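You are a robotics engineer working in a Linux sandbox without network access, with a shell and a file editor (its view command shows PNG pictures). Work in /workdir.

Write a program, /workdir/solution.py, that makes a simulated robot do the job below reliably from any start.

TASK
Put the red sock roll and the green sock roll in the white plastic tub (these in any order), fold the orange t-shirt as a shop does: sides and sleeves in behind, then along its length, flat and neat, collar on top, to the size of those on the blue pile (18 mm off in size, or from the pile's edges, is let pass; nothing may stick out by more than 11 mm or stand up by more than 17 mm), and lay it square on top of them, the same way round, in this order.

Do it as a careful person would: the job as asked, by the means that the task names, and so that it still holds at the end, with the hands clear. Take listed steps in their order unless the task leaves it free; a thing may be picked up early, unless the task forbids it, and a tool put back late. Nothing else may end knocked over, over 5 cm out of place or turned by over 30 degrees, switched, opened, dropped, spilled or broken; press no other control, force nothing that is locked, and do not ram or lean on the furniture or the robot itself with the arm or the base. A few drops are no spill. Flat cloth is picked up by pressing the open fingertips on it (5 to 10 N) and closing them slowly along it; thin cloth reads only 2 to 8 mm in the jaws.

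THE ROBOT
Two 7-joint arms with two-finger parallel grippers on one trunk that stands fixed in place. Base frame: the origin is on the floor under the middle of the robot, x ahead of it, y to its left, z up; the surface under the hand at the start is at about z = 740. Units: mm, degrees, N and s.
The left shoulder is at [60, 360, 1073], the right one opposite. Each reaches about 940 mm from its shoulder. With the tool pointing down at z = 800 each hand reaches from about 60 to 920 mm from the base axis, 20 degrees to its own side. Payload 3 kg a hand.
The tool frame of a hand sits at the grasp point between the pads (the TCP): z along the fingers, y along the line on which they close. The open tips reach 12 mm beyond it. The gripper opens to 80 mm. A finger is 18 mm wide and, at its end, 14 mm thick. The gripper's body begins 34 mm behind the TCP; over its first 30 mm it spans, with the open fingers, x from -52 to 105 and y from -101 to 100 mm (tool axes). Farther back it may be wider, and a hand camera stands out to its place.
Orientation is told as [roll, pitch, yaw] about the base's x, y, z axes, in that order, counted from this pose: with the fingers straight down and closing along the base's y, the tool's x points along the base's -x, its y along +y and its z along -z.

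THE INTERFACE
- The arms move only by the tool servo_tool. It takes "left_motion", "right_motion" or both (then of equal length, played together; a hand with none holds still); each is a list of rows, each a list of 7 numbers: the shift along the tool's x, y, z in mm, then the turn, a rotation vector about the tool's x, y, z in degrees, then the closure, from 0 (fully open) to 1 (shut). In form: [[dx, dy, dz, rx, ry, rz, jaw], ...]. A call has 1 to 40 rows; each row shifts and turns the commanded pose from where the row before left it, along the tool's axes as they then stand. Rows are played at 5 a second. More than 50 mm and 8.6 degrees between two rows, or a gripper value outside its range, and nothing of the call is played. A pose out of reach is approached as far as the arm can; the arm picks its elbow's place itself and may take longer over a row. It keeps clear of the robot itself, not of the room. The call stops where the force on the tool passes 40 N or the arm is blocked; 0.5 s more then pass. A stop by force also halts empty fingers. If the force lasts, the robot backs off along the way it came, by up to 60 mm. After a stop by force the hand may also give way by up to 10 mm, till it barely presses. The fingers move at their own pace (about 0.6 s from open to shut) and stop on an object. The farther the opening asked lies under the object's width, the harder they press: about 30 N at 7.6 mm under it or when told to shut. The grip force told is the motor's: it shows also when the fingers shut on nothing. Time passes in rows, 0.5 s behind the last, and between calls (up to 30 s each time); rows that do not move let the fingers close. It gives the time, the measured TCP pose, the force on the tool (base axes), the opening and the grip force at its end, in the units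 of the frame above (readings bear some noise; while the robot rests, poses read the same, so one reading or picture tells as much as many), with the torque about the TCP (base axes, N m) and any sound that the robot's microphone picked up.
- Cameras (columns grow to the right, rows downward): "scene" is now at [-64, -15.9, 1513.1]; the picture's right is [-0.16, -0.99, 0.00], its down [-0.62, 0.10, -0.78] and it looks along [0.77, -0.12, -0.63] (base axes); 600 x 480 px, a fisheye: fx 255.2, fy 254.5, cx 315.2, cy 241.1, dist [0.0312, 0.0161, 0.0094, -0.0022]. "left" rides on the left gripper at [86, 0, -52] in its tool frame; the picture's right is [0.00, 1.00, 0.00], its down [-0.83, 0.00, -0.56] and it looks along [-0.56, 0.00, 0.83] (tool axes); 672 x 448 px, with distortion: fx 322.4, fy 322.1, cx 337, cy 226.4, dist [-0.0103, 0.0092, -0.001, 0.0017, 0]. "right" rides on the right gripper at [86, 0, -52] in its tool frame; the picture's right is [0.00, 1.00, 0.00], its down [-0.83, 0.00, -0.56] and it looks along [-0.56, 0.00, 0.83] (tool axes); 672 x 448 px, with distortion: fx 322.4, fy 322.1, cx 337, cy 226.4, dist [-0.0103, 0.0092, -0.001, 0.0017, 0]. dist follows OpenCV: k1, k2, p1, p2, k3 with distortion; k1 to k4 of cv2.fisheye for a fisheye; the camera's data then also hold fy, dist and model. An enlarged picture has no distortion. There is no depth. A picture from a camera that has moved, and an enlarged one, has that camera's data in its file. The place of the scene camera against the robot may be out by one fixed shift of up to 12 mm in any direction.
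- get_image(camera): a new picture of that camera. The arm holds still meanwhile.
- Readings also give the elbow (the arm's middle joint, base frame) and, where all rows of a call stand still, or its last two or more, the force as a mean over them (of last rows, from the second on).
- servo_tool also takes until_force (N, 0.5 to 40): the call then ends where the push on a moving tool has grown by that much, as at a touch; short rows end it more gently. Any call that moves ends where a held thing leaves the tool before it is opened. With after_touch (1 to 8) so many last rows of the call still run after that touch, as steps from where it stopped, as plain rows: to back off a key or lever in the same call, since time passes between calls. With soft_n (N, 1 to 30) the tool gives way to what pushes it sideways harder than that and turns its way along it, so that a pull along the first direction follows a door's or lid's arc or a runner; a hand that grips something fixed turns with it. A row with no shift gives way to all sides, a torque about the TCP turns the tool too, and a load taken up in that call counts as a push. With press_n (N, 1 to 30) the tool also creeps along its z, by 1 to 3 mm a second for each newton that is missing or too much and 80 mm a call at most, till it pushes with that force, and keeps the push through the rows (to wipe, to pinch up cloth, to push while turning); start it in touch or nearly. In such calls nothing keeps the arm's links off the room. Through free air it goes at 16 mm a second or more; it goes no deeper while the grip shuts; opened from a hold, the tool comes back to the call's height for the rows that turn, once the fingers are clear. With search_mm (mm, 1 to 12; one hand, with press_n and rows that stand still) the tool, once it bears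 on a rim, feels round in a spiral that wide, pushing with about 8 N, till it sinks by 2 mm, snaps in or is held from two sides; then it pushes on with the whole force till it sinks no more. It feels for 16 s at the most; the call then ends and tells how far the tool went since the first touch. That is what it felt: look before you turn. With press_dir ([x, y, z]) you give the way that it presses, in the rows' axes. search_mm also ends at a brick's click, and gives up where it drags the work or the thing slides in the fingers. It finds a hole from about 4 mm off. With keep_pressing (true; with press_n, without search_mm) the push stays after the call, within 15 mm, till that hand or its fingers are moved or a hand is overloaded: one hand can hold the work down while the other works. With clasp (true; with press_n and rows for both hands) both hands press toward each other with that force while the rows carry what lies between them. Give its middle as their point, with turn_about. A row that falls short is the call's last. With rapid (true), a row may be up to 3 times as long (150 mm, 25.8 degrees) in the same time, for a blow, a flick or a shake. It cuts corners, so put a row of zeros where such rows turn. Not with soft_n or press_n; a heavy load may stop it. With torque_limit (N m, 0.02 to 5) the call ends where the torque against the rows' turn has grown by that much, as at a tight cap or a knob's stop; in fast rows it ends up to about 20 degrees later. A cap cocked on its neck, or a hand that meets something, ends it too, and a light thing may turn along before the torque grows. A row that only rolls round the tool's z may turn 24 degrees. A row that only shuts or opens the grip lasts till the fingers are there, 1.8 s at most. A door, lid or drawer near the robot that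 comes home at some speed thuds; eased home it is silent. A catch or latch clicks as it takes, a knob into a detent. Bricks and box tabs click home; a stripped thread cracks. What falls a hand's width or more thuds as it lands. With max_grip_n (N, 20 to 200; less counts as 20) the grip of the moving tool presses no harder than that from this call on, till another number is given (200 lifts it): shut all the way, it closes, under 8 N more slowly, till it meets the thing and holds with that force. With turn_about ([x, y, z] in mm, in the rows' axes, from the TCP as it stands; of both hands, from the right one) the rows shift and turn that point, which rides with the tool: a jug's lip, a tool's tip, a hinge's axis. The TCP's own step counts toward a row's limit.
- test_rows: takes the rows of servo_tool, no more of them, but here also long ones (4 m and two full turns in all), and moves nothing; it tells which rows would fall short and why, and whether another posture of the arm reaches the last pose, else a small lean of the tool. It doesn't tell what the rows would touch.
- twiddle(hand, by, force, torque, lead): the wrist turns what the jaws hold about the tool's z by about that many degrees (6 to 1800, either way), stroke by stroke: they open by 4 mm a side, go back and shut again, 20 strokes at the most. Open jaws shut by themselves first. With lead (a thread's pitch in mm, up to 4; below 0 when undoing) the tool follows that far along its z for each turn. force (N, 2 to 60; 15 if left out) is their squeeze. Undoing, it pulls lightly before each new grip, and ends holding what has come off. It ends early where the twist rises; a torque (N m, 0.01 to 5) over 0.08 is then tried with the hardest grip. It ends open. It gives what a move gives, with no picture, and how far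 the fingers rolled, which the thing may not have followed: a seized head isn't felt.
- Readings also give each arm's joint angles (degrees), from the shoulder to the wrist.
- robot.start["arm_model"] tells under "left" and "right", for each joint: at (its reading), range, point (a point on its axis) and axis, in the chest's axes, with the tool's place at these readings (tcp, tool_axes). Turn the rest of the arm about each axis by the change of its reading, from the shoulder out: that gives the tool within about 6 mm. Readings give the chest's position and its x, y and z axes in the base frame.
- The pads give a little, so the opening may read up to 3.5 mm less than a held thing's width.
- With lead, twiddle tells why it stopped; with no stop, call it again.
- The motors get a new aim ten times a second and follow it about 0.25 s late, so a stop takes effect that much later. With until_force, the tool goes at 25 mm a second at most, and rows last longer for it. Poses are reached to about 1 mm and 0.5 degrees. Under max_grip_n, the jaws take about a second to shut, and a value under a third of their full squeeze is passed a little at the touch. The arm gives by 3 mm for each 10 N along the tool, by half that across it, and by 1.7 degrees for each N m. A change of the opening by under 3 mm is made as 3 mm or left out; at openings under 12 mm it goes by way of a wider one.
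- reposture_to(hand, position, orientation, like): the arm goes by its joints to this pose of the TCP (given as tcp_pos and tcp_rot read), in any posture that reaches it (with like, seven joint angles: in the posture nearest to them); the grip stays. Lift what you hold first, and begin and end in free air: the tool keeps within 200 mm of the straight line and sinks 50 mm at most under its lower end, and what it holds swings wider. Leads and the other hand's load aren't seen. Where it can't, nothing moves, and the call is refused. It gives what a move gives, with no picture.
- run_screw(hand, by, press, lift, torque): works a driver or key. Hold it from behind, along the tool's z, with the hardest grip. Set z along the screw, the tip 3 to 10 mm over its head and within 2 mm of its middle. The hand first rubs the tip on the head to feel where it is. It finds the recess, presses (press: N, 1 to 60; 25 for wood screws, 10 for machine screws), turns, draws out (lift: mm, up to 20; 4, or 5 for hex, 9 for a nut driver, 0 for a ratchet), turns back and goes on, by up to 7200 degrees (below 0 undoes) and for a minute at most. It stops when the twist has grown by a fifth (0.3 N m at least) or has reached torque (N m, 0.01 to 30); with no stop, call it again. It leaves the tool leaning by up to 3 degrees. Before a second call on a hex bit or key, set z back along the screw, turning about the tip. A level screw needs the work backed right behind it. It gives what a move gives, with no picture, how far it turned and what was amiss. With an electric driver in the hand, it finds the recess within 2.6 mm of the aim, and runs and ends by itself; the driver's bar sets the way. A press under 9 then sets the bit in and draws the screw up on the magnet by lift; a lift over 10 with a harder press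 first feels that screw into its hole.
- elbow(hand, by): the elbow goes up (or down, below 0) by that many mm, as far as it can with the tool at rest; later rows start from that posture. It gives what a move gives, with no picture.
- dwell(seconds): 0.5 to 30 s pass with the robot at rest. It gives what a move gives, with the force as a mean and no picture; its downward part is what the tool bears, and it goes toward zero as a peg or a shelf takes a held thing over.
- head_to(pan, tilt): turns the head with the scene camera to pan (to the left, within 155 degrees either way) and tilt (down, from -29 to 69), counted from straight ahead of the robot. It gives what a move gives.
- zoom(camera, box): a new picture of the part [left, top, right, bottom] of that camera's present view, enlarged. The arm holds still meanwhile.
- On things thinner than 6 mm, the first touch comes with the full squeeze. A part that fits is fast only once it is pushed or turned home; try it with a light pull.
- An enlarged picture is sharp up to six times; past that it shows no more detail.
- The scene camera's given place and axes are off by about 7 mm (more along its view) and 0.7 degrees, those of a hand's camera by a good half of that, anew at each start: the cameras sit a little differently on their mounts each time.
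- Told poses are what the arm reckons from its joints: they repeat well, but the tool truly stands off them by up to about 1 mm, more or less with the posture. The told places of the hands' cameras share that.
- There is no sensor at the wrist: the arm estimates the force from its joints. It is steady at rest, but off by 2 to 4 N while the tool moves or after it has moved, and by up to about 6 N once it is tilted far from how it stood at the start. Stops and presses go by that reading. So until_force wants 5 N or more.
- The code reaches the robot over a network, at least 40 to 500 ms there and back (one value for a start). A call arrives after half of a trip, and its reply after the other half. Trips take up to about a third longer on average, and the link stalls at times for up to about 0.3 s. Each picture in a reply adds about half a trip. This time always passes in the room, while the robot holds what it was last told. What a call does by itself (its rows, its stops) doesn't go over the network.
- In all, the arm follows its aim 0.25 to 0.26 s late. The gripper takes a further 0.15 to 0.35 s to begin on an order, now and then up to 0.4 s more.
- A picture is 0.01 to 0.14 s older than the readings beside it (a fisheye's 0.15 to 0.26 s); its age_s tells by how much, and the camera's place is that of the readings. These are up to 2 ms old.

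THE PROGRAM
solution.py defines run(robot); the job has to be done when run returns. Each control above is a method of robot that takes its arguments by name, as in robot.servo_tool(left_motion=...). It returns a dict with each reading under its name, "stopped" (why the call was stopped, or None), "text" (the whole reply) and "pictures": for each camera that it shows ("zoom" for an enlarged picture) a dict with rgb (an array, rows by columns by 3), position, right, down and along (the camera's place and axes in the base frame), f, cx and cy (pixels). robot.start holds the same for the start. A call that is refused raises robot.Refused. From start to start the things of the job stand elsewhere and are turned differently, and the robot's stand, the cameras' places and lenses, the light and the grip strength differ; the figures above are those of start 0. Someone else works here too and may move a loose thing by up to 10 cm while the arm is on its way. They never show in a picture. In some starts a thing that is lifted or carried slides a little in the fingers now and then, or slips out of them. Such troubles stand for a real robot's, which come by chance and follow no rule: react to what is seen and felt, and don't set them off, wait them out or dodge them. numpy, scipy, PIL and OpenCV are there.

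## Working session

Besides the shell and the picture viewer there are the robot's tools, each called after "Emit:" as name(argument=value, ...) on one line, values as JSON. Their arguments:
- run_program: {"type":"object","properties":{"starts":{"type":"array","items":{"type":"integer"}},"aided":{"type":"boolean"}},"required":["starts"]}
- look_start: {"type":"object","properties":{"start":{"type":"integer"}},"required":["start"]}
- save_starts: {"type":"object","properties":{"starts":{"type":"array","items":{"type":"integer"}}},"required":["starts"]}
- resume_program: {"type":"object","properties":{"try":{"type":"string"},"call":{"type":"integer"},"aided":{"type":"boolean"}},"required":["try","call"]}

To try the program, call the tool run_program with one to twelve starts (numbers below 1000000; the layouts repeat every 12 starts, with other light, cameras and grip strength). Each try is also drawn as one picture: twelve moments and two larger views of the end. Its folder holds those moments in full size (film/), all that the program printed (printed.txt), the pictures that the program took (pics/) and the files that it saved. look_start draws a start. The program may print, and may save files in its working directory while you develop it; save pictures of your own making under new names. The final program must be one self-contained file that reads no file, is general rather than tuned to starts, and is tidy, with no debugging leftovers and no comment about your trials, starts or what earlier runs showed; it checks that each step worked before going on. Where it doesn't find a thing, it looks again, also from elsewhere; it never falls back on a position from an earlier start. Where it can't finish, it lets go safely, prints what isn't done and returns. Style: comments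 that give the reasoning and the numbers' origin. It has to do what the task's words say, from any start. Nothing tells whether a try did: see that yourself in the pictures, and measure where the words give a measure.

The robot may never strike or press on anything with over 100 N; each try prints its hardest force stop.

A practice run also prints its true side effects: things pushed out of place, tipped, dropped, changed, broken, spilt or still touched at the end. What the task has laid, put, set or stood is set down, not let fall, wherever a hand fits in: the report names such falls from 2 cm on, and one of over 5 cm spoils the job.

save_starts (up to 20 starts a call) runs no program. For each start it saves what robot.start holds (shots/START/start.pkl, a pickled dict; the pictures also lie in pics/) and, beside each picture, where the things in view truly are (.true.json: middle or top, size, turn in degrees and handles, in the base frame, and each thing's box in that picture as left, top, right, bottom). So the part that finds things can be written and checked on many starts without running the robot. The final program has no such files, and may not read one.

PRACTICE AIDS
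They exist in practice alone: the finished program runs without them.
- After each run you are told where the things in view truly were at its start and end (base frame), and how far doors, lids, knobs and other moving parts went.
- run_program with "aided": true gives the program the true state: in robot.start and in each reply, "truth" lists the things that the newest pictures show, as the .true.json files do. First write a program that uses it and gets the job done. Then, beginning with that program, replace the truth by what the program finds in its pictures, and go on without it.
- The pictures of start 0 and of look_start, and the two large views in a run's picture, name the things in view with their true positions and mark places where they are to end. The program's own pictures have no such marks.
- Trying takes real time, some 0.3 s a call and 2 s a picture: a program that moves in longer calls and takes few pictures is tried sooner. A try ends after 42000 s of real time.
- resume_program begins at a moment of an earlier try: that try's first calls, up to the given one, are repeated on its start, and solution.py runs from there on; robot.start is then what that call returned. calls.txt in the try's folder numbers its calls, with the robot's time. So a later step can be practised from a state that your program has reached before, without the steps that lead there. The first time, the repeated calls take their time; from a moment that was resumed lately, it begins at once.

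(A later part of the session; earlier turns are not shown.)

Emit:
run_program(starts=[0,1,2,3,4,5,7,10], aided=true)

```text
start 0: the program crashed; ended at 0 s after 1 calls; force stops 0; side effects: none; picture: runs/007_start0/film.png
truly, at the start (base frame, mm): red sock roll middle [627.0, -194.0, 762.0], turned -79.0 degrees; tub top [941.0, -318.0, 744.0], turned -84.0 degrees; green sock roll middle [760.0, -197.0, 762.0], turned -99.0 degrees; orange t-shirt middle [735.0, 362.0, 769.0], its own corners (two of the hem, then the upper outer ends) [[723.0, 277.0, 746.0], [768.0, 355.0, 758.0], [633.0, 356.0, 745.0], [806.0, 336.0, 745.0]], the middle of its top edge [659.0, 440.0, 747.0], 19% lying open; folded blue t-shirt middle [698.0, -389.0, 771.0], turned -75.0 degrees; grey laundry basket middle [733.0, 370.0, 770.0], turned -99.0 degrees; folded blue t-shirt middle [705.0, -393.0, 750.0], turned -77.0 degrees
truly, at the end (base frame, mm): red sock roll middle [627.0, -194.0, 762.0], turned -79.0 degrees; tub top [941.0, -318.0, 744.0], turned -84.0 degrees; green sock roll middle [760.0, -197.0, 762.0], turned -99.0 degrees; orange t-shirt middle [735.0, 362.0, 769.0], its own corners (two of the hem, then the upper outer ends) [[723.0, 277.0, 746.0], [768.0, 355.0, 758.0], [633.0, 356.0, 745.0], [806.0, 336.0, 745.0]], the middle of its top edge [659.0, 440.0, 747.0], 19% lying open; folded blue t-shirt middle [698.0, -389.0, 771.0], turned -75.0 degrees; grey laundry basket middle [733.0, 370.0, 770.0], turned -99.0 degrees; folded blue t-shirt middle [705.0, -393.0, 750.0], turned -77.0 degrees
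Traceback (most recent call last):
  File "solution.py", line 777, in run
    _run(Spy(robot))
    ~~~~^^^^^^^^^^^^
  File "solution.py", line 700, in run
    cell.survey()
    ~~~~~~~~~~~^^
  File "solution.py", line 522, in survey
    self.arms.must({hand: goal, OTHER[hand]: self.parked(OTHER[hand])})
    ~~~~~~~~~~~~~~^^^^^^^^^^^^^^^^^^^^^^^^^^^^^^^^^^^^^^^^^^^^^^^^^^^^^
  File "solution.py", line 222, in must
    if not self.go(*legs, **options):
           ~~~~~~~^^^^^^^^^^^^^^^^^^
  File "solution.py", line 211, in go
    self.now = self.robot.servo_tool(**{h + "_motion": self._rows(h, part[h]) for h in hands}, **options)
               ~~~~~~~~~~~~~~~~~~~~~^^^^^^^^^^^^^^^^^^^^^^^^^^^^^^^^^^^^^^^^^^^^^^^^^^^^^^^^^^^^^^^^^^^^^
  File "solution.py", line 759, in call
    r = getattr(self._r, name)(**k); self._n += 1
Refused: -0.0009374999999998135 is not a number from 0 to 1

start 1: the program ran to its end; ended at 126 s after 62 calls; force stops 0; side effects: wa tee is still touched; green sock roll was let fall 5 cm into its place; picture: runs/007_start1/film.png
truly, at the start (base frame, mm): red sock roll middle [669.0, -173.0, 762.0], turned -75.0 degrees; tub top [917.0, -275.0, 744.0], turned -90.0 degrees; green sock roll middle [767.0, -191.0, 762.0], turned -98.0 degrees; orange t-shirt middle [742.0, 318.0, 769.0], its own corners (two of the hem, then the upper outer ends) [[737.0, 233.0, 746.0], [774.0, 314.0, 758.0], [641.0, 304.0, 745.0], [814.0, 297.0, 745.0]], the middle of its top edge [660.0, 390.0, 747.0], 19% lying open; folded blue t-shirt middle [685.0, -374.0, 771.0], turned -83.0 degrees; grey laundry basket middle [739.0, 326.0, 770.0], turned -94.0 degrees; folded blue t-shirt middle [692.0, -378.0, 750.0], turned -86.0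 degrees
truly, at the end (base frame, mm): red sock roll middle [891.0, -243.0, 766.0], turned 0.0 degrees; tub top [917.0, -275.0, 744.0], turned -90.0 degrees; green sock roll middle [894.0, -311.0, 779.0], turned -3.0 degrees; orange t-shirt middle [684.0, 88.0, 1312.0], its own corners (two of the hem, then the upper outer ends) [[681.0, 53.0, 1383.0], [690.0, 91.0, 1392.0], [680.0, 98.0, 1074.0], [689.0, 55.0, 1371.0]], the middle of its top edge [754.0, 93.0, 1242.0], 10% lying open; grey laundry basket middle [739.0, 326.0, 770.0], turned -94.0 degrees

start 2: the program ran to its end; ended at 152 s after 70 calls; force stops 0; side effects: wa tee is still touched; wa socks red was dropped, not set down; red sock roll was let fall 8 cm into its place; green sock roll was let fall 2 cm into its place; picture: runs/007_start2/film.png
truly, at the start (base frame, mm): red sock roll middle [624.0, -332.0, 762.0], turned -104.0 degrees; tub top [936.0, -455.0, 744.0], turned -86.0 degrees; green sock roll middle [750.0, -349.0, 762.0], turned -94.0 degrees; orange t-shirt middle [712.0, 191.0, 769.0], its own corners (two of the hem, then the upper outer ends) [[716.0, 105.0, 746.0], [744.0, 190.0, 758.0], [613.0, 165.0, 745.0], [785.0, 178.0, 745.0]], the middle of its top edge [622.0, 253.0, 747.0], 19% lying open; grey laundry basket middle [708.0, 198.0, 770.0], turned -88.0 degrees; folded blue t-shirt middle [683.0, -526.0, 771.0], turned -97.0 degrees; folded blue t-shirt middle [689.0, -532.0, 750.0], turned -100.0 degrees
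truly, at the end (base frame, mm): red sock roll middle [916.0, -491.0, 778.0], turned 10.0 degrees; tub top [936.0, -455.0, 744.0], turned -86.0 degrees; green sock roll middle [927.0, -420.0, 766.0], turned 4.0 degrees; orange t-shirt middle [635.0, -201.0, 761.0], its own corners (two of the hem, then the upper outer ends) [[557.0, 14.0, 753.0], [660.0, -111.0, 745.0], [517.0, -446.0, 862.0], [839.0, -86.0, 742.0]], the middle of its top edge [731.0, -348.0, 742.0], 57% lying open; folded blue t-shirt middle [683.0, -526.0, 771.0], turned -97.0 degrees; folded blue t-shirt middle [689.0, -532.0, 750.0], turned -100.0 degrees; grey laundry basket middle [708.0, 198.0, 770.0], turned -88.0 degrees; white plastic tub middle [936.0, -455.0, 762.0], turned -86.0 degrees

start 3: the program crashed; ended at 0 s after 1 calls; force stops 0; side effects: none; picture: runs/007_start3/film.png
truly, at the start (base frame, mm): red sock roll middle [621.0, -221.0, 762.0], turned -62.0 degrees; tub top [927.0, -335.0, 744.0], turned -83.0 degrees; green sock roll middle [744.0, -229.0, 762.0], turned -93.0 degrees; orange t-shirt middle [711.0, 285.0, 769.0], its own corners (two of the hem, then the upper outer ends) [[713.0, 199.0, 746.0], [744.0, 283.0, 758.0], [612.0, 262.0, 745.0], [785.0, 270.0, 745.0]], the middle of its top edge [624.0, 350.0, 747.0], 19% lying open; grey laundry basket middle [708.0, 292.0, 770.0], turned -90.0 degrees; folded blue t-shirt middle [693.0, -427.0, 771.0], turned -89.0 degrees; folded blue t-shirt middle [699.0, -432.0, 750.0], turned -92.0 degrees
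truly, at the end (base frame, mm): red sock roll middle [621.0, -221.0, 762.0], turned -62.0 degrees; tub top [927.0, -335.0, 744.0], turned -83.0 degrees; green sock roll middle [744.0, -229.0, 762.0], turned -93.0 degrees; orange t-shirt middle [711.0, 285.0, 769.0], its own corners (two of the hem, then the upper outer ends) [[713.0, 199.0, 746.0], [744.0, 283.0, 758.0], [612.0, 262.0, 745.0], [785.0, 270.0, 745.0]], the middle of its top edge [624.0, 350.0, 747.0], 19% lying open; grey laundry basket middle [708.0, 292.0, 770.0], turned -90.0 degrees; folded blue t-shirt middle [693.0, -427.0, 771.0], turned -89.0 degrees; folded blue t-shirt middle [699.0, -432.0, 750.0], turned -92.0 degrees
Traceback (most recent call last):
  File "solution.py", line 777, in run
    _run(Spy(robot))
    ~~~~^^^^^^^^^^^^
  File "solution.py", line 700, in run
    cell.survey()
    ~~~~~~~~~~~^^
  File "solution.py", line 522, in survey
    self.arms.must({hand: goal, OTHER[hand]: self.parked(OTHER[hand])})
    ~~~~~~~~~~~~~~^^^^^^^^^^^^^^^^^^^^^^^^^^^^^^^^^^^^^^^^^^^^^^^^^^^^^
  File "solution.py", line 222, in must
    if not self.go(*legs, **options):
           ~~~~~~~^^^^^^^^^^^^^^^^^^
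  File "solution.py", line 211, in go
    self.now = self.robot.servo_tool(**{h + "_motion": self._rows(h, part[h]) for h in hands}, **options)
               ~~~~~~~~~~~~~~~~~~~~~^^^^^^^^^^^^^^^^^^^^^^^^^^^^^^^^^^^^^^^^^^^^^^^^^^^^^^^^^^^^^^^^^^^^^
  File "solution.py", line 759, in call
    r = getattr(self._r, name)(**k); self._n += 1
Refused: -0.0009999999999998899 is not a number from 0 to 1

start 4: the program ran to its end; ended at 125 s after 62 calls; force stops 0; side effects: wa tee is still touched; wa socks green was dropped, not set down; wa socks red was dropped, not set down; red sock roll was let fall 10 cm into its place; green sock roll was let fall 11 cm into its place; picture: runs/007_start4/film.png
truly, at the start (base frame, mm): red sock roll middle [613.0, -292.0, 762.0], turned -109.0 degrees; tub top [947.0, -403.0, 744.0], turned -96.0 degrees; green sock roll middle [747.0, -297.0, 762.0], turned -94.0 degrees; orange t-shirt middle [723.0, 261.0, 769.0], its own corners (two of the hem, then the upper outer ends) [[707.0, 177.0, 746.0], [755.0, 253.0, 758.0], [621.0, 259.0, 745.0], [792.0, 232.0, 745.0]], the middle of its top edge [650.0, 342.0, 747.0], 19% lying open; folded blue t-shirt middle [678.0, -482.0, 771.0], turned -95.0 degrees; folded blue t-shirt middle [684.0, -488.0, 750.0], turned -98.0 degrees; grey laundry basket middle [721.0, 269.0, 770.0], turned -101.0 degrees
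truly, at the end (base frame, mm): red sock roll middle [931.0, -372.0, 766.0], turned -6.0 degrees; green sock roll middle [967.0, -442.0, 766.0], turned 164.0 degrees; orange t-shirt middle [684.0, -38.0, 1112.0], its own corners (two of the hem, then the upper outer ends) [[601.0, -53.0, 868.0], [647.0, -51.0, 1029.0], [656.0, -55.0, 1388.0], [736.0, 11.0, 906.0]], the middle of its top edge [689.0, -96.0, 1144.0], 9% lying open; grey laundry basket middle [721.0, 269.0, 770.0], turned -101.0 degrees

start 5: the program ran to its end; ended at 47 s after 39 calls; force stops 0; side effects: none; picture: runs/007_start5/film.png
truly, at the start (base frame, mm): red sock roll middle [625.0, -230.0, 762.0], turned -109.0 degrees; tub top [920.0, -368.0, 744.0], turned -102.0 degrees; green sock roll middle [771.0, -240.0, 762.0], turned -78.0 degrees; orange t-shirt middle [737.0, 255.0, 769.0], its own corners (two of the hem, then the upper outer ends) [[726.0, 170.0, 746.0], [769.0, 248.0, 758.0], [635.0, 247.0, 745.0], [807.0, 229.0, 745.0]], the middle of its top edge [660.0, 332.0, 747.0], 19% lying open; grey laundry basket middle [734.0, 263.0, 770.0], turned -98.0 degrees; folded blue t-shirt middle [683.0, -414.0, 771.0], turned -87.0 degrees; folded blue t-shirt middle [690.0, -419.0, 750.0], turned -90.0 degrees
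truly, at the end (base frame, mm): red sock roll middle [625.0, -230.0, 762.0], turned -109.0 degrees; tub top [920.0, -368.0, 744.0], turned -102.0 degrees; green sock roll middle [771.0, -240.0, 762.0], turned -78.0 degrees; orange t-shirt middle [737.0, 255.0, 769.0], its own corners (two of the hem, then the upper outer ends) [[726.0, 170.0, 746.0], [769.0, 248.0, 758.0], [635.0, 247.0, 745.0], [807.0, 229.0, 745.0]], the middle of its top edge [660.0, 332.0, 747.0], 19% lying open; folded blue t-shirt middle [683.0, -414.0, 771.0], turned -87.0 degrees; folded blue t-shirt middle [690.0, -419.0, 750.0], turned -90.0 degrees

start 7: the program ran to its end; ended at 219 s after 95 calls; force stops 0; side effects: wa tee on the floor; wa socks green was dropped, not set down; wa socks red was dropped, not set down; red sock roll was let fall 5 cm into its place; green sock roll was let fall 12 cm into its place; picture: runs/007_start7/film.png
truly, at the start (base frame, mm): red sock roll middle [656.0, -175.0, 762.0], turned -72.0 degrees; tub top [940.0, -283.0, 744.0], turned -90.0 degrees; green sock roll middle [746.0, -181.0, 762.0], turned -96.0 degrees; orange t-shirt middle [736.0, 309.0, 769.0], its own corners (two of the hem, then the upper outer ends) [[728.0, 224.0, 746.0], [769.0, 304.0, 758.0], [635.0, 298.0, 745.0], [808.0, 286.0, 745.0]], the middle of its top edge [657.0, 384.0, 747.0], 19% lying open; grey laundry basket middle [734.0, 317.0, 770.0], turned -96.0 degrees; folded blue t-shirt middle [698.0, -394.0, 771.0], turned -82.0 degrees; folded blue t-shirt middle [705.0, -399.0, 750.0], turned -85.0 degrees
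truly, at the end (base frame, mm): red sock roll middle [967.0, -237.0, 780.0], turned -150.0 degrees; tub top [940.0, -284.0, 744.0], turned -90.0 degrees; green sock roll middle [962.0, -297.0, 767.0], turned -155.0 degrees; orange t-shirt middle [441.0, -43.0, 23.0], its own corners (two of the hem, then the upper outer ends) [[232.0, -32.0, 12.0], [398.0, 64.0, 10.0], [484.0, 17.0, 8.0], [575.0, -179.0, 32.0]], the middle of its top edge [564.0, -107.0, 8.0], 25% lying open; grey laundry basket middle [734.0, 317.0, 770.0], turned -96.0 degrees

start 10: the program ran to its end; ended at 211 s after 94 calls; force stops 0; side effects: wa socks green was dropped, not set down; wa socks red was dropped, not set down; red sock roll was let fall 11 cm into its place; green sock roll was let fall 7 cm into its place; picture: runs/007_start10/film.png
truly, at the start (base frame, mm): red sock roll middle [655.0, -141.0, 762.0], turned -112.0 degrees; tub top [909.0, -249.0, 744.0], turned -92.0 degrees; green sock roll middle [777.0, -132.0, 762.0], turned -106.0 degrees; orange t-shirt middle [724.0, 407.0, 769.0], its own corners (two of the hem, then the upper outer ends) [[737.0, 322.0, 746.0], [756.0, 410.0, 758.0], [628.0, 370.0, 745.0], [799.0, 402.0, 745.0]], the middle of its top edge [628.0, 458.0, 747.0], 19% lying open; grey laundry basket middle [719.0, 414.0, 770.0], turned -81.0 degrees
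truly, at the end (base frame, mm): red sock roll middle [931.0, -188.0, 770.0], turned -175.0 degrees; tub top [909.0, -249.0, 744.0], turned -92.0 degrees; green sock roll middle [911.0, -282.0, 776.0], turned -148.0 degrees; orange t-shirt middle [724.0, 407.0, 769.0], its own corners (two of the hem, then the upper outer ends) [[737.0, 322.0, 746.0], [756.0, 410.0, 758.0], [628.0, 370.0, 745.0], [799.0, 402.0, 745.0]], the middle of its top edge [628.0, 458.0, 747.0], 19% lying open; folded blue t-shirt middle [677.0, -334.0, 771.0], turned -90.0 degrees; white plastic tub middle [909.0, -249.0, 762.0], turned -92.0 degrees; folded blue t-shirt middle [683.0, -340.0, 750.0], turned -93.0 degrees; grey laundry basket middle [719.0, 414.0, 770.0], turned -81.0 degrees
```

```bash
cd /workdir && for s in 1 2; do echo == $s; tail -n +17 runs/007_start$s/log.txt | cut -c1-260; done; echo == 5; tail -n 26 runs/007_start5/log.txt | cut -c1-200
```

```text
== 1
  #16 servo t=31.6(+2.1) w=84 3r  R[ 672 -330 1115][  0 -12   0] w80.0 F[ 1 -1 -1] 
  #17 get_i t=31.6(+0.0) w=85 right
  #18 servo t=33.5(+1.9) w=92 3r  R[ 672 -330 1115][ 0 10  0] w80.0 F[-1  0  0] 
  #19 get_i t=33.5(+0.0) w=94 right
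  #20 servo t=37.2(+3.7) w=107 13r  R[ 654 -124  878][  0  12 105] w80.0 F[ 0 -1  0] 
  #21 get_i t=37.2(+0.0) w=110 right
  #22 servo t=39.2(+2.0) w=117 2r  R[ 663 -164  816][  0  12 105] w76.0 F[ 0  0 -1] 
  #23 servo t=41.9(+2.7) w=126 5r until_force R[ 663 -164  768][  0  12 105] w76.0 F[ 1 -1  1] 
  #24 servo t=43.5(+1.6) w=134 1r  R[ 664 -163  767][  0  12 105] w29.2 F[ 0 -1  0] 
  #25 servo t=45.0(+1.5) w=143 4r  R[ 664 -164  857][  0  12 105] w28.6 F[-2  0 -2] 
  #26 servo t=48.0(+3.0) w=157 11r  R[ 793 -288 1060][   0   25 -175] w28.6 F[ 0  1 -4] 
  #27 get_i t=48.0(+0.0) w=159 right
  #28 servo t=50.5(+2.5) w=172 7r  R[ 892 -241  816][   0   24 -180] w28.6 F[ 0 -1  0] 
  #29 servo t=52.9(+2.4) w=184 6r until_force R[ 892 -243  773][  0  24 180] w28.6 F[1 0 0] 
  #30 servo t=54.0(+1.1) w=190 1r  R[ 892 -243  773][  0  24 180] w50.4 F[0 0 0] 
  #31 servo t=55.6(+1.6) w=198 4r  R[ 891 -242  870][  0  24 180] w49.6 F[ 0  0 -1] 
  #32 servo t=57.6(+2.0) w=207 6r  R[ 792 -288 1060][   0   25 -174] w79.6 F[-1 -1  0] 
  #33 get_i t=57.6(+0.0) w=208 right
  #34 servo t=63.6(+6.0) w=229 23r  R[ 672 -330 1116][ 0 10  0] w79.6 F[-1  1 -1] 
  #35 get_i t=63.6(+0.0) w=231 right
  #36 servo t=66.7(+3.1) w=241 10r  R[ 771 -140  876][ 0 12 82] w79.6 F[-1 -1 -1] 
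  #37 get_i t=66.7(+0.0) w=242 right
  #38 servo t=68.7(+2.0) w=249 2r  R[ 764 -180  817][ 0 12 82] w75.6 F[ 0 -1 -2] 
  #39 servo t=71.5(+2.8) w=260 5r until_force R[ 765 -179  767][ 0 12 82] w75.6 F[0 0 0] 
  #40 servo t=73.2(+1.7) w=268 1r  R[ 764 -180  767][ 0 12 82] w34.4 F[ 0  0 -1] 
  #41 servo t=74.7(+1.5) w=277 4r  R[ 764 -180  857][ 0 12 82] w29.2 F[ 0  1 -2] 
  #42 servo t=78.3(+3.6) w=298 14r  R[ 791 -288 1062][   0   25 -175] w29.0 F[-1  0 -2] 
  #43 get_i t=78.3(+0.0) w=301 right
  #44 servo t=80.8(+2.5) w=315 7r  R[ 892 -309  815][   0   24 -180] w29.0 F[-1 -1  1] 
  #45 servo t=83.6(+2.8) w=331 6r until_force R[ 892 -311  773][   0   24 -180] w29.0 F[ 2 -1  1] stopped in row 6 (right hand): the force on the tool changed by as much as was asked; the commanded pose now lies on the row's line, as far along as the tool got
  #46 servo t=84.9(+1.3) w=338 1r  R[ 892 -311  773][   0   24 -180] w50.2 F[ 2 -1  1] 
  #47 servo t=86.5(+1.6) w=347 4r  R[ 892 -311  870][   0   24 -180] w50.0 F[ 0 -2  0] 
  #48 servo t=88.3(+1.8) w=356 6r  R[ 792 -288 1058][   0   25 -175] w80.0 F[0 0 0] 
  #49 get_i t=88.3(+0.0) w=358 right
socks done
gap -270.4231872558594 211.57681274414062
  #50 head_ t=90.2(+1.9) w=364
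  #51 servo t=95.5(+5.3) w=385 23r  R[ 520 -430 1042][0 0 0] w80.0 F[ 0  0 -1] 
  #52 servo t=96.5(+1.0) w=389 1r  L[ 672  326 1115][ 0 10  0] w80.0 F[-2  1 -1] 
  #53 get_i t=96.5(+0.0) w=391 left
heap [730.8 319.6]
  #54 servo t=104.4(+7.9) w=650 25r  L[ 649 -100 1162][-3 -4  0] w6.3 F[ 1 -2 -3] 
  #55 get_i t=104.4(+0.0) w=666 scene TRUTH [[720, -82, 967], [703, -90, 1101], [687, -76, 924], [753, -68, 943], [633, -42, 997]] top 1177 open 0.14
depth 508.5999999999999
  #56 servo t=112.5(+8.1) w=955 29r  L[ 522  430 1039][0 0 0] w80.0 F[ 0 -1 -1] R[ 672  -81 1116][ 0 10  0] w80.0 F[-2  0 -2] 
  #57 get_i t=112.5(+0.0) w=958 right TRUTH [[711, 53, 742], [711, 100, 794], [651, 27, 742], [740, 60, 741], [633, 106, 743]] top 838 open 0.13
tip right [730.  17.] 93.0
  #58 servo t=116.5(+4.0) w=999 15r  R[730  35 763][ 0  0 93] w46.0 F[ 0 -2  3] 
  #59 servo t=120.6(+4.1) w=1200 5r press_n R[731  35 760][ 0  0 92] w11.1 F[ 0 -2  7] 
  #60 servo t=125.7(+5.1) w=1454 18r  R[ 661   32 1395][ -4 -30  41] w10.3 F[ 0 -1 -2] 
  #61 get_i t=125.7(+0.0) w=1464 scene TRUTH [[681, 53, 1383], [690, 91, 1391], [679, 99, 1074], [689, 55, 1371], [751, 94, 1241]] top 1426 open 0.10
depth 742.2
TROUBLE the right hand cannot reach [ 740.  101. 1497.]
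  #62 get_i t=125.7(+0.0) w=1477 scene TRUTH [[681, 53, 1383], [690, 91, 1392], [680, 90, 1075], [689, 55, 1371], [754, 94, 1242]] top 1426 open 0.10
== 2
  #16 servo t=30.3(+2.3) w=84 3r  R[ 672 -331 1114][  0 -12   0] w80.0 F[ 2 -2 -2] 
  #17 get_i t=30.3(+0.0) w=85 right
  #18 servo t=32.1(+1.8) w=88 3r  R[ 672 -329 1116][ 0 10  0] w80.0 F[0 0 1] 
  #19 get_i t=32.1(+0.0) w=89 right
  #20 servo t=35.3(+3.2) w=96 10r  R[ 634 -283  876][ 0 12 76] w80.0 F[ 2 -1  1] 
  #21 get_i t=35.3(+0.0) w=98 right
  #22 servo t=37.4(+2.1) w=105 2r  R[ 625 -322  817][ 0 12 76] w76.0 F[ 2  0 -1] 
  #23 servo t=40.2(+2.8) w=114 6r until_force R[ 624 -321  767][ 0 12 76] w76.0 F[ 0 -1 -1] 
  #24 servo t=42.2(+2.0) w=124 1r  R[ 625 -321  767][ 0 12 76] w31.8 F[ 2 -2  0] 
  #25 servo t=43.6(+1.4) w=132 3r  R[ 625 -321  856][ 0 12 76] w30.4 F[ 2 -1  0] 
  #26 servo t=47.1(+3.5) w=153 14r  R[ 812 -443 1060][  0  25 173] w30.2 F[ 1  1 -1] 
  #27 get_i t=47.1(+0.0) w=155 right
  #28 servo t=49.8(+2.7) w=169 7r  R[ 915 -490  816][   0   26 -175] w30.0 F[ 2 -1 -2] 
  #29 servo t=52.5(+2.7) w=184 6r until_force R[ 915 -492  776][   1   30 -175] w30.2 F[ 2 -1  0] stopped in row 6 (right hand): the force on the tool changed by as much as was asked; the commanded pose now lies on the row's line, as far along as the tool got
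  #30 servo t=53.9(+1.4) w=192 1r  R[ 915 -492  776][   2   30 -175] w50.2 F[ 2 -2  1] 
  #31 servo t=55.4(+1.5) w=199 4r  R[ 915 -491  869][   2   30 -175] w49.8 F[ 1 -1 -1] 
  #32 servo t=57.7(+2.3) w=209 6r  R[ 812 -442 1060][  0  25 174] w79.8 F[ 0 -1  0] 
  #33 get_i t=57.7(+0.0) w=212 right
  #34 servo t=63.4(+5.7) w=232 22r  R[ 671 -331 1115][ 0 10  0] w79.8 F[ 0 -1  0] 
  #35 get_i t=63.4(+0.0) w=234 right
  #36 servo t=66.8(+3.4) w=245 11r  R[ 751 -299  878][ 0 12 87] w79.8 F[ 2  0 -1] 
  #37 get_i t=66.8(+0.0) w=247 right
  #38 servo t=68.9(+2.1) w=253 2r  R[ 747 -338  816][ 0 12 86] w75.8 F[1 0 0] 
  #39 servo t=71.6(+2.7) w=263 5r until_force R[ 748 -338  768][ 0 12 86] w75.8 F[ 2 -2 -1] 
  #40 servo t=73.3(+1.7) w=271 1r  R[ 747 -338  767][ 0 12 86] w30.4 F[ 1 -1  1] 
  #41 servo t=74.7(+1.4) w=278 3r  R[ 747 -339  856][ 0 12 86] w31.2 F[0 0 0] 
  #42 servo t=77.8(+3.1) w=297 12r  R[ 812 -443 1060][  0  25 174] w29.8 F[-1 -1  0] 
  #43 get_i t=77.8(+0.0) w=300 right
  #44 servo t=80.5(+2.7) w=314 7r  R[ 910 -424  815][   0   24 -176] w29.8 F[ 1 -1 -1] 
  #45 servo t=82.6(+2.1) w=327 6r until_force R[ 910 -423  792][   0   24 -176] w29.6 F[ 0 -2  0] stopped in row 5 (right hand): the force on the tool changed by as much as was asked; the commanded pose now lies on the row's line, as far along as the tool got
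  #46 servo t=83.9(+1.3) w=334 1r  R[ 910 -424  791][   0   24 -176] w49.6 F[-1  0  0] 
  #47 servo t=85.6(+1.7) w=342 4r  R[ 910 -424  871][   0   24 -175] w49.6 F[ 0 -1 -1] 
  #48 servo t=87.7(+2.1) w=350 6r  R[ 812 -442 1059][  0  25 174] w79.6 F[ 1 -2  0] 
  #49 get_i t=87.7(+0.0) w=352 right
socks done
gap -423.4482421875 79.5517578125
  #50 head_ t=89.5(+1.8) w=358
  #51 servo t=94.7(+5.2) w=378 22r  R[ 520 -430 1040][0 0 0] w79.6 F[ 1 -2  0] 
  #52 servo t=96.3(+1.6) w=385 4r  L[ 671  199 1115][ 0 10  0] w80.0 F[2 2 3] 
  #53 get_i t=96.3(+0.0) w=387 left
heap [702.3 192.1]
  #54 servo t=104.0(+7.7) w=650 25r  L[ 649 -242 1160][-20 -19   4] w6.2 F[1 0 0] 
  #55 get_i t=104.0(+0.0) w=666 scene TRUTH [[733, -235, 972], [702, -232, 1103], [694, -250, 910], [759, -221, 945], [639, -188, 998]] top 1174 open 0.14
depth 203.9000000000001
  #56 servo t=112.2(+8.2) w=947 28r  L[ 523  429 1034][0 0 0] w80.0 F[1 1 1] R[ 672 -221 1114][ 0 10  0] w79.6 F[ 0  1 -1] 
  #57 get_i t=112.2(+0.0) w=950 right TRUTH [[715, -196, 742], [713, -67, 766], [659, -243, 743], [764, -199, 741], [617, -139, 746]] top 806 open 0.23
tip right [ 652. -249.] 86.0
  #58 servo t=116.1(+3.9) w=976 14r  R[ 653 -233  762][ 0  0 86] w45.6 F[0 0 0] 
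  #59 servo t=119.1(+3.0) w=1069 5r press_n R[ 654 -233  755][ 0  0 87] w3.6 F[-1  0  6] 
  #60 servo t=123.8(+4.7) w=1222 20r  R[ 661 -113 1395][ -6 -17  41] w3.6 F[ 1 -1 -2] 
  #61 get_i t=123.8(+0.0) w=1230 scene TRUTH [[629, -15, 843], [676, -65, 1015], [659, -116, 1385], [760, -91, 890], [655, -153, 1140]] top 1398 open 0.08
depth 567.5999999999999
  #62 servo t=130.2(+6.4) w=1416 22r  L[ 672   40 1114][ 0 10  0] w80.0 F[1 1 1] R[ 471 -420  920][ 0  0 40] w3.6 F[ 0  0 -2] 
  #63 get_i t=130.2(+0.0) w=1426 left TRUTH [[679, -31, 744], [609, -177, 761], [466, -424, 912], [718, -167, 741], [552, -322, 742]] top 925 open 0.29
tip left [674. -32.] -136.0
  #64 servo t=136.1(+5.9) w=1590 20r  L[662 -42 762][   0    0 -136] w46.0 F[1 0 0] 
  #65 servo t=139.7(+3.6) w=1679 5r press_n L[663 -42 755][   0    0 -136] w4.2 F[ 2 -2  7] 
  #66 servo t=143.4(+3.7) w=1757 14r  L[ 720   80 1188][  1   0 -70] w4.0 F[ 3 -1  1] R[ 721 -428 1189][ 0  0 70] w3.6 F[ 3 -1  0] 
  #67 get_i t=143.4(+0.0) w=1765 scene
depth 325.04999999999995
  #68 servo t=151.2(+7.8) w=1926 26r  L[ 672   40 1115][ 0 10  0] w80.0 F[2 2 0] R[ 519 -441  870][ 0  0 70] w3.6 F[ 1  0 -1] 
  #69 get_i t=151.2(+0.0) w=1932 left TRUTH [[557, 14, 753], [660, -111, 745], [517, -446, 862], [839, -86, 742], [731, -348, 742]] top 876 open 0.57
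tip left [842. -80.] -150.0
TROUBLE no pinch pose
  #70 get_i t=151.2(+0.0) w=1945 scene TRUTH [[557, 14, 753], [660, -111, 745], [517, -446, 862], [839, -86, 742], [731, -348, 742]] top 876 open 0.57
== 5
  #15 servo t=27.4(+1.1) w=77 1r  L[ 672  330 1115][ 0 10  0] w79.9 F[ 0 -1  0] 
  #16 get_i t=27.4(+0.0) w=78 left
  #17 servo t=28.8(+1.4) w=80 2r  L[ 671  330 1115][ 0 22  0] w79.9 F[ 0 -1  0] 
  #18 get_i t=28.8(+0.0) w=81 left
  #19 servo t=30.6(+1.8) w=85 5r  L[ 674  130 1114][ 0 10  0] w79.9 F[ 1  1 -1] 
  #20 get_i t=30.6(+0.0) w=86 left
  #21 servo t=31.8(+1.2) w=88 2r  L[ 672  129 1117][ 0 22  0] w79.9 F[1 1 1] 
  #22 get_i t=31.8(+0.0) w=90 left
  #23 servo t=34.6(+2.8) w=94 9r  L[ 671  530 1114][ 0 10  0] w79.9 F[0 0 0] 
  #24 get_i t=34.6(+0.0) w=97 left
  #25 servo t=36.6(+2.0) w=104 2r  L[ 672  530 1115][ 0 22  0] w79.9 F[1 0 0] 
  #26 get_i t=36.6(+0.0) w=105 left
  #27 servo t=37.6(+1.0) w=108 1r  R[ 672 -330 1115][ 0 10  0] w79.9 F[ 0  0 -1] 
  #28 get_i t=37.6(+0.0) w=110 right
  #29 servo t=38.8(+1.2) w=114 2r  R[ 672 -330 1116][ 0 22  0] w79.9 F[0 1 1] 
  #30 get_i t=38.8(+0.0) w=115 right
  #31 servo t=40.6(+1.8) w=121 5r  R[ 673 -130 1113][ 0 10  0] w79.9 F[0 0 0] 
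  #32 get_i t=40.6(+0.0) w=123 right
  #33 servo t=41.9(+1.3) w=127 2r  R[ 672 -130 1115][ 0 22  0] w79.9 F[1 2 2] 
  #34 get_i t=41.9(+0.0) w=128 right
  #35 servo t=45.3(+3.4) w=140 9r  R[ 672 -529 1116][ 0 10  0] w79.9 F[ 1  0 -1] 
  #36 get_i t=45.3(+0.0) w=142 right
  #37 servo t=46.8(+1.5) w=148 2r  R[ 672 -530 1114][ 0 22  0] w79.9 F[-1  1  1] 
  #38 get_i t=46.8(+0.0) w=149 right
TROUBLE the basket was not found
  #39 get_i t=46.8(+0.0) w=152 scene
```

```bash
cd /workdir && for s in 4 7; do echo == $s; sed -n '/socks done/,$p' runs/007_start$s/log.txt | cut -c1-260; done; echo == 10; tail -n +17 runs/007_start10/log.txt | grep -v get_i| cut -c1-130
```

```text
== 4
socks done
gap -379.88214111328125 157.11785888671875
  #50 head_ t=88.9(+1.8) w=356
  #51 servo t=94.0(+5.1) w=374 22r  R[ 521 -430 1042][0 0 0] w80.0 F[ 0  2 -1] 
  #52 servo t=95.1(+1.1) w=379 2r  L[ 672  269 1114][ 0 10  0] w80.0 F[ 3 -1 -2] 
  #53 get_i t=95.1(+0.0) w=381 left
heap [712.8 262.7]
  #54 servo t=104.0(+8.9) w=690 26r  L[ 651 -181 1161][-12 -12   1] w6.4 F[ 2  1 -2] 
  #55 get_i t=104.0(+0.0) w=703 scene TRUTH [[724, -172, 968], [701, -168, 1101], [683, -200, 915], [752, -157, 942], [636, -140, 993]] top 1176 open 0.13
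depth 508.29999999999995
  #56 servo t=112.3(+8.3) w=991 31r  L[ 520  427 1039][0 0 0] w80.0 F[-2  0 -1] R[ 673 -162 1114][ 0 10  0] w80.0 F[2 0 0] 
  #57 get_i t=112.3(+0.0) w=993 right TRUTH [[692, -15, 746], [712, 28, 789], [622, -65, 742], [720, -8, 741], [640, 18, 744]] top 832 open 0.15
tip right [625. -71.] 72.0
  #58 servo t=116.5(+4.2) w=1050 12r  R[630 -54 762][ 0  0 72] w46.0 F[0 0 0] 
  #59 servo t=120.0(+3.5) w=1191 5r press_n R[631 -54 754][ 0  0 72] w3.6 F[-1  1  7] 
  #60 servo t=124.5(+4.5) w=1374 19r  R[ 662  -48 1397][ -6 -22  41] w3.6 F[ 0  0 -1] 
  #61 get_i t=124.5(+0.0) w=1383 scene TRUTH [[614, -27, 866], [657, -30, 1028], [656, -55, 1388], [738, 57, 913], [701, -77, 1140]] top 1401 open 0.10
depth 744.3
TROUBLE the right hand cannot reach [ 740.   19. 1499.]
  #62 get_i t=124.5(+0.0) w=1393 scene TRUTH [[605, -44, 867], [650, -43, 1029], [656, -55, 1388], [740, 25, 908], [690, -89, 1143]] top 1401 open 0.09
== 7
socks done
gap -293.506591796875 204.493408203125
  #60 head_ t=109.7(+1.6) w=460
  #61 servo t=115.0(+5.3) w=480 23r  R[ 520 -430 1042][0 0 0] w80.0 F[ 1  0 -1] 
  #62 servo t=116.7(+1.7) w=486 1r  L[ 672  318 1115][ 0 10  0] w80.0 F[-1  0  1] 
  #63 get_i t=116.7(+0.0) w=488 left
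heap [724.6 311.1]
  #64 servo t=128.0(+11.3) w=913 25r  L[ 649 -115 1161][-4 -5  0] w6.2 F[-1  1  0] 
  #65 get_i t=128.0(+0.0) w=922 scene TRUTH [[720, -101, 966], [699, -101, 1097], [684, -95, 917], [757, -80, 942], [629, -49, 999]] top 1175 open 0.14
depth 507.9000000000001
  #66 servo t=135.8(+7.8) w=1146 29r  L[ 522  429 1037][0 0 0] w80.0 F[0 0 2] R[ 671  -94 1114][ 0 10  0] w80.0 F[ 0  1 -1] 
  #67 get_i t=135.8(+0.0) w=1149 right TRUTH [[709, 37, 742], [713, 85, 795], [643, 9, 741], [734, 50, 741], [630, 92, 745]] top 835 open 0.13
tip right [646.  -3.] 86.0
  #68 servo t=139.6(+3.8) w=1189 14r  R[644  14 762][ 0  0 86] w46.0 F[1 1 0] 
  #69 servo t=142.5(+2.9) w=1298 5r press_n R[646  15 754][ 0  0 86] w3.1 F[1 1 8] 
  #70 servo t=147.1(+4.6) w=1449 19r  R[ 663   18 1396][ -4 -28  41] w3.1 F[-3  0 -2] 
  #71 get_i t=147.1(+0.0) w=1456 scene TRUTH [[673, 63, 864], [742, 65, 1039], [664, 19, 1381], [752, 0, 905], [621, 27, 1146]] top 1403 open 0.09
depth 508.5999999999999
  #72 servo t=153.2(+6.1) w=1602 22r  L[ 671   86 1115][ 0 10  0] w80.0 F[1 2 1] R[ 471 -295  919][ 0  0 40] w3.1 F[ 1 -1 -2] 
  #73 get_i t=153.2(+0.0) w=1607 left TRUTH [[741, 101, 742], [704, -58, 773], [466, -298, 905], [793, -23, 741], [561, -143, 743]] top 926 open 0.35
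tip left [751. 103.] -111.0
  #74 servo t=158.8(+5.6) w=1720 17r  L[745  85 763][   0    4 -111] w44.9 F[0 0 2] 
  #75 servo t=162.2(+3.4) w=1804 5r press_n L[746  86 755][   0    4 -111] w3.5 F[-1  1  8] 
  #76 servo t=165.7(+3.5) w=1878 14r  L[ 719  209 1188][  0   0 -70] w3.5 F[0 0 1] R[ 720 -300 1190][ 0  0 70] w3.1 F[0 0 0] 
  #77 get_i t=165.7(+0.0) w=1882 scene TRUTH [[713, 225, 1187], [752, 65, 1137], [718, -305, 1176], [752, 73, 840], [718, -191, 934]] top 1197 open 0.18
depth 535.9000000000001
  #78 servo t=173.3(+7.6) w=2083 30r  L[ 673   86 1116][ 0 10  0] w79.6 F[-1  2  1] R[ 520 -315  870][ 0  0 70] w3.1 F[ 1 -1 -1] 
  #79 get_i t=173.3(+0.0) w=2088 left TRUTH [[546, 147, 742], [600, 18, 786], [517, -320, 856], [637, 56, 741], [544, -206, 742]] top 878 open 0.25
tip left [622. 130.] -147.0
  #80 servo t=178.3(+5.0) w=2203 20r  L[606 119 763][   0   12 -138] w45.6 F[-1  0  3] 
  #81 servo t=181.6(+3.3) w=2328 5r press_n L[608 120 759][   0   12 -137] w7.4 F[0 0 8] 
  #82 servo t=185.3(+3.7) w=2475 15r  L[ 721  179 1217][  0   0 -70] w6.6 F[0 0 0] R[ 719 -271 1220][ 0  0 70] w3.1 F[0 1 0] 
  #83 get_i t=185.3(+0.0) w=2480 scene TRUTH [[707, 137, 1188], [741, 85, 1202], [717, -275, 1206], [728, 151, 956], [717, -129, 982]] top 1242 open 0.16
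depth 565.5
  #84 zoom t=185.3(+0.0) w=2496 scene TRUTH [[707, 137, 1188], [741, 85, 1202], [717, -275, 1206], [731, 151, 956], [711, -129, 982]] top 1242 open 0.16
  #85 servo t=192.5(+7.2) w=2662 26r  L[569 126 880][  0   0 -20] w50.3 F[0 0 2] R[ 570 -215  880][ 0  0 20] w50.3 F[ 1  0 -2] 
  #86 servo t=195.1(+2.6) w=2682 8r  L[ 520  430 1042][0 0 0] w80.0 F[0 0 0] R[ 673  -45 1115][ 0 10  0] w80.0 F[ 2  0 -2] 
  #87 get_i t=195.1(+0.0) w=2683 right TRUTH [[577, 79, 774], [615, 82, 800], [556, -210, 742], [597, 147, 741], [577, -118, 742]] top 822 open 0.21
tip left [647. 136.] -140.0
tip right [ 638. -233.] 129.0
  #88 servo t=200.3(+5.2) w=2733 19r  L[634 124 765][   0   12 -130] w45.2 F[0 2 9] R[ 626 -220  762][  0   0 129] w44.9 F[0 0 0] 
  #89 servo t=204.6(+4.3) w=2884 5r press_n L[634 124 767][   0   12 -130] w10.5 F[1 2 8] R[ 627 -218  753][  0   0 128] w4.7 F[-1 -1  6] 
  #90 servo t=208.8(+4.2) w=3044 17r  L[ 721  100 1277][  11   -2 -100] w9.8 F[-1  1  0] R[ 720 -191 1277][ -5   0 100] w4.3 F[ 0  1 -1] 
  #91 get_i t=208.8(+0.0) w=3053 scene TRUTH [[668, 14, 1263], [730, 39, 1302], [679, -182, 1225], [726, 104, 1050], [691, -139, 1163]] top 1312 open 0.15
depth 227.9000000000001
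  #92 zoom t=208.8(+0.0) w=3064 scene TRUTH [[669, 14, 1263], [730, 39, 1302], [679, -181, 1225], [724, 105, 1051], [693, -138, 1163]] top 1312 open 0.15
  #93 servo t=215.5(+6.7) w=3307 25r  L[559 101 864][   0    0 -100] w44.5 F[-1  0  2] R[ 559 -190  864][  0   0 100] w44.5 F[ 2 -1 -2] 
  #94 servo t=219.1(+3.6) w=3357 14r  L[ 519  431 1040][0 0 0] w77.6 F[0 0 1] R[ 672  -43 1115][0 0 0] w77.2 F[3 1 0] 
  #95 get_i t=219.1(+0.0) w=3359 right TRUTH [[232, -32, 12], [398, 64, 10], [484, 17, 8], [575, -179, 32], [564, -107, 8]] top 76 open 0.25
== 10
  #16 servo t=33.9(+2.4) w=89 3r  R[ 672 -331 1114][  0 -12   0] w80.0 F[ 0 -1  0] 
  #18 servo t=35.9(+2.0) w=95 3r  R[ 672 -329 1116][ 0 10  0] w80.0 F[1 0 0] 
  #20 servo t=39.0(+3.1) w=106 9r  R[673 -93 876][ 0 12 68] w80.0 F[2 0 0] 
  #22 servo t=41.2(+2.2) w=114 2r  R[ 657 -128  817][ 0 12 68] w76.0 F[1 0 0] 
  #23 servo t=43.9(+2.7) w=124 6r until_force R[ 658 -129  767][ 0 12 68] w76.0 F[2 0 2] 
  #24 servo t=45.8(+1.9) w=133 1r  R[ 658 -128  768][ 0 12 68] w28.1 F[0 0 4] 
  #25 servo t=47.1(+1.3) w=143 3r  R[ 658 -129  856][ 0 12 68] w27.7 F[ 1 -1  0] 
  #26 servo t=51.1(+4.0) w=166 16r  R[ 786 -264 1060][   0   25 -173] w27.7 F[1 0 0] 
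  #28 servo t=53.9(+2.8) w=183 7r  R[ 885 -214  814][  0  24 179] w27.7 F[0 0 1] 
  #29 servo t=57.0(+3.1) w=199 6r until_force R[ 886 -214  773][  0  24 178] w27.7 F[1 1 2] 
  #30 servo t=58.2(+1.2) w=206 1r  R[ 885 -215  772][  0  24 178] w49.9 F[ 2 -1  0] 
  #31 servo t=60.5(+2.3) w=216 4r  R[ 886 -214  870][  0  24 178] w49.9 F[-1  0  1] 
  #32 servo t=62.5(+2.0) w=226 6r  R[ 786 -265 1060][   0   25 -172] w80.0 F[ 0 -2  0] heard: thud
  #34 servo t=68.7(+6.2) w=250 24r  R[ 672 -330 1116][ 0 10  0] w80.0 F[ 1  0 -2] 
  #36 servo t=72.2(+3.5) w=263 11r  R[786 -80 878][-3  9 74] w80.0 F[ 0  0 -2] 
  #38 servo t=74.4(+2.2) w=273 2r  R[ 777 -119  817][ 0 12 74] w76.0 F[ 0 -2  0] 
  #39 servo t=77.2(+2.8) w=283 6r until_force R[ 777 -119  766][ 0 12 74] w76.0 F[1 0 0] 
  #40 servo t=79.1(+1.9) w=292 1r  R[ 777 -119  768][ 0 12 74] w28.5 F[ 0 -1  0] 
  #41 servo t=80.5(+1.4) w=300 3r  R[ 777 -119  856][ 0 12 74] w28.5 F[ 0 -2 -1] 
  #42 servo t=84.3(+3.8) w=324 15r  R[ 784 -264 1061][   0   25 -173] w28.1 F[1 0 1] 
  #44 servo t=87.0(+2.7) w=342 7r  R[ 885 -282  816][  0  24 178] w28.5 F[-1 -2 -1] 
  #45 servo t=89.8(+2.8) w=361 6r until_force R[ 885 -283  773][  0  24 179] w28.1 F[2 0 2] stopped in row 6 (right hand): the for
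  #46 servo t=91.2(+1.4) w=369 1r  R[ 885 -283  773][  0  24 179] w50.3 F[1 0 1] 
  #47 servo t=92.8(+1.6) w=379 4r  R[ 884 -283  870][  0  24 179] w50.3 F[ 0  0 -2] 
  #48 servo t=94.7(+1.9) w=390 6r  R[ 785 -266 1060][   0   25 -173] w80.0 F[ 1 -1 -1] 
  #50 servo t=101.1(+6.4) w=417 24r  R[ 672 -129 1115][ 0 10  0] w80.0 F[0 0 1] 
  #52 servo t=103.0(+1.9) w=428 2r  R[ 672 -129 1115][ 0 22  0] w80.0 F[1 0 2] 
  #54 servo t=106.0(+3.0) w=441 5r  R[ 671 -329 1116][ 0 10  0] w80.0 F[-1  0  0] 
  #56 servo t=112.0(+6.0) w=466 23r  R[ 873 -285  878][   0   12 -175] w80.0 F[ 0 -2  0] 
  #58 servo t=117.7(+5.7) w=490 18r  R[ 935 -252  877][-26 -17  51] w80.0 F[ 0 -2  1] 
socks: the right hand cannot reach [ 965. -241.  877.]
  #60 servo t=122.7(+5.0) w=510 18r  R[ 785 -264 1061][   0   25 -172] w80.0 F[ 0  0 -1] 
  #62 servo t=128.9(+6.2) w=536 24r  R[ 672 -276 1115][ 0 10  0] w80.0 F[-1 -1  0] 
  #64 servo t=134.6(+5.7) w=560 22r  R[ 873 -282  877][   0   12 -180] w80.0 F[1 0 0] 
  #66 servo t=139.4(+4.8) w=579 17r  R[ 935 -250  878][-26 -17  51] w80.0 F[ 1 -1  0] 
socks: the right hand cannot reach [ 966. -242.  877.]
  #68 servo t=144.5(+5.1) w=600 18r  R[ 785 -265 1060][   0   25 -172] w80.0 F[ 0  1 -1] 
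  #70 servo t=150.8(+6.3) w=626 24r  R[ 672 -276 1114][ 0 10  0] w80.0 F[-2 -1  2] 
  #72 servo t=156.6(+5.8) w=651 22r  R[ 873 -283  877][   0   12 -180] w80.0 F[ 0 -2  1] 
  #74 servo t=161.4(+4.8) w=672 17r  R[ 936 -251  876][-26 -19  49] w80.0 F[ 0  0 -3] 
socks: the right hand cannot reach [ 966. -240.  877.]
  #76 servo t=166.5(+5.1) w=696 19r  R[ 786 -265 1061][   0   25 -172] w80.0 F[2 1 1] 
  #78 servo t=172.7(+6.2) w=721 24r  R[ 671 -275 1116][ 0 10  0] w80.0 F[1 1 0] 
  #80 servo t=178.4(+5.7) w=747 22r  R[ 873 -283  876][   0   12 -180] w80.0 F[1 0 0] 
  #82 servo t=183.2(+4.8) w=770 17r  R[ 935 -250  877][-26 -17  51] w80.0 F[ 0  0 -1] 
socks: the right hand cannot reach [ 965. -241.  877.]
  #84 servo t=188.1(+4.9) w=794 18r  R[ 784 -264 1059][   0   25 -172] w80.0 F[-1  2  0] 
  #86 servo t=194.3(+6.2) w=822 24r  R[ 672 -276 1115][ 0 10  0] w80.0 F[ 0 -1  1] 
  #88 servo t=200.1(+5.8) w=849 22r  R[ 872 -283  878][   0   12 -180] w80.0 F[-1  1  0] 
  #90 servo t=204.9(+4.8) w=870 17r  R[ 936 -252  876][-25 -19  49] w80.0 F[-1 -2 -1] 
socks: the right hand cannot reach [ 968. -241.  877.]
  #92 servo t=210.2(+5.3) w=895 19r  R[ 784 -266 1059][   0   25 -172] w80.0 F[0 0 0] 
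TROUBLE the sock rolls are not both in the tub
```

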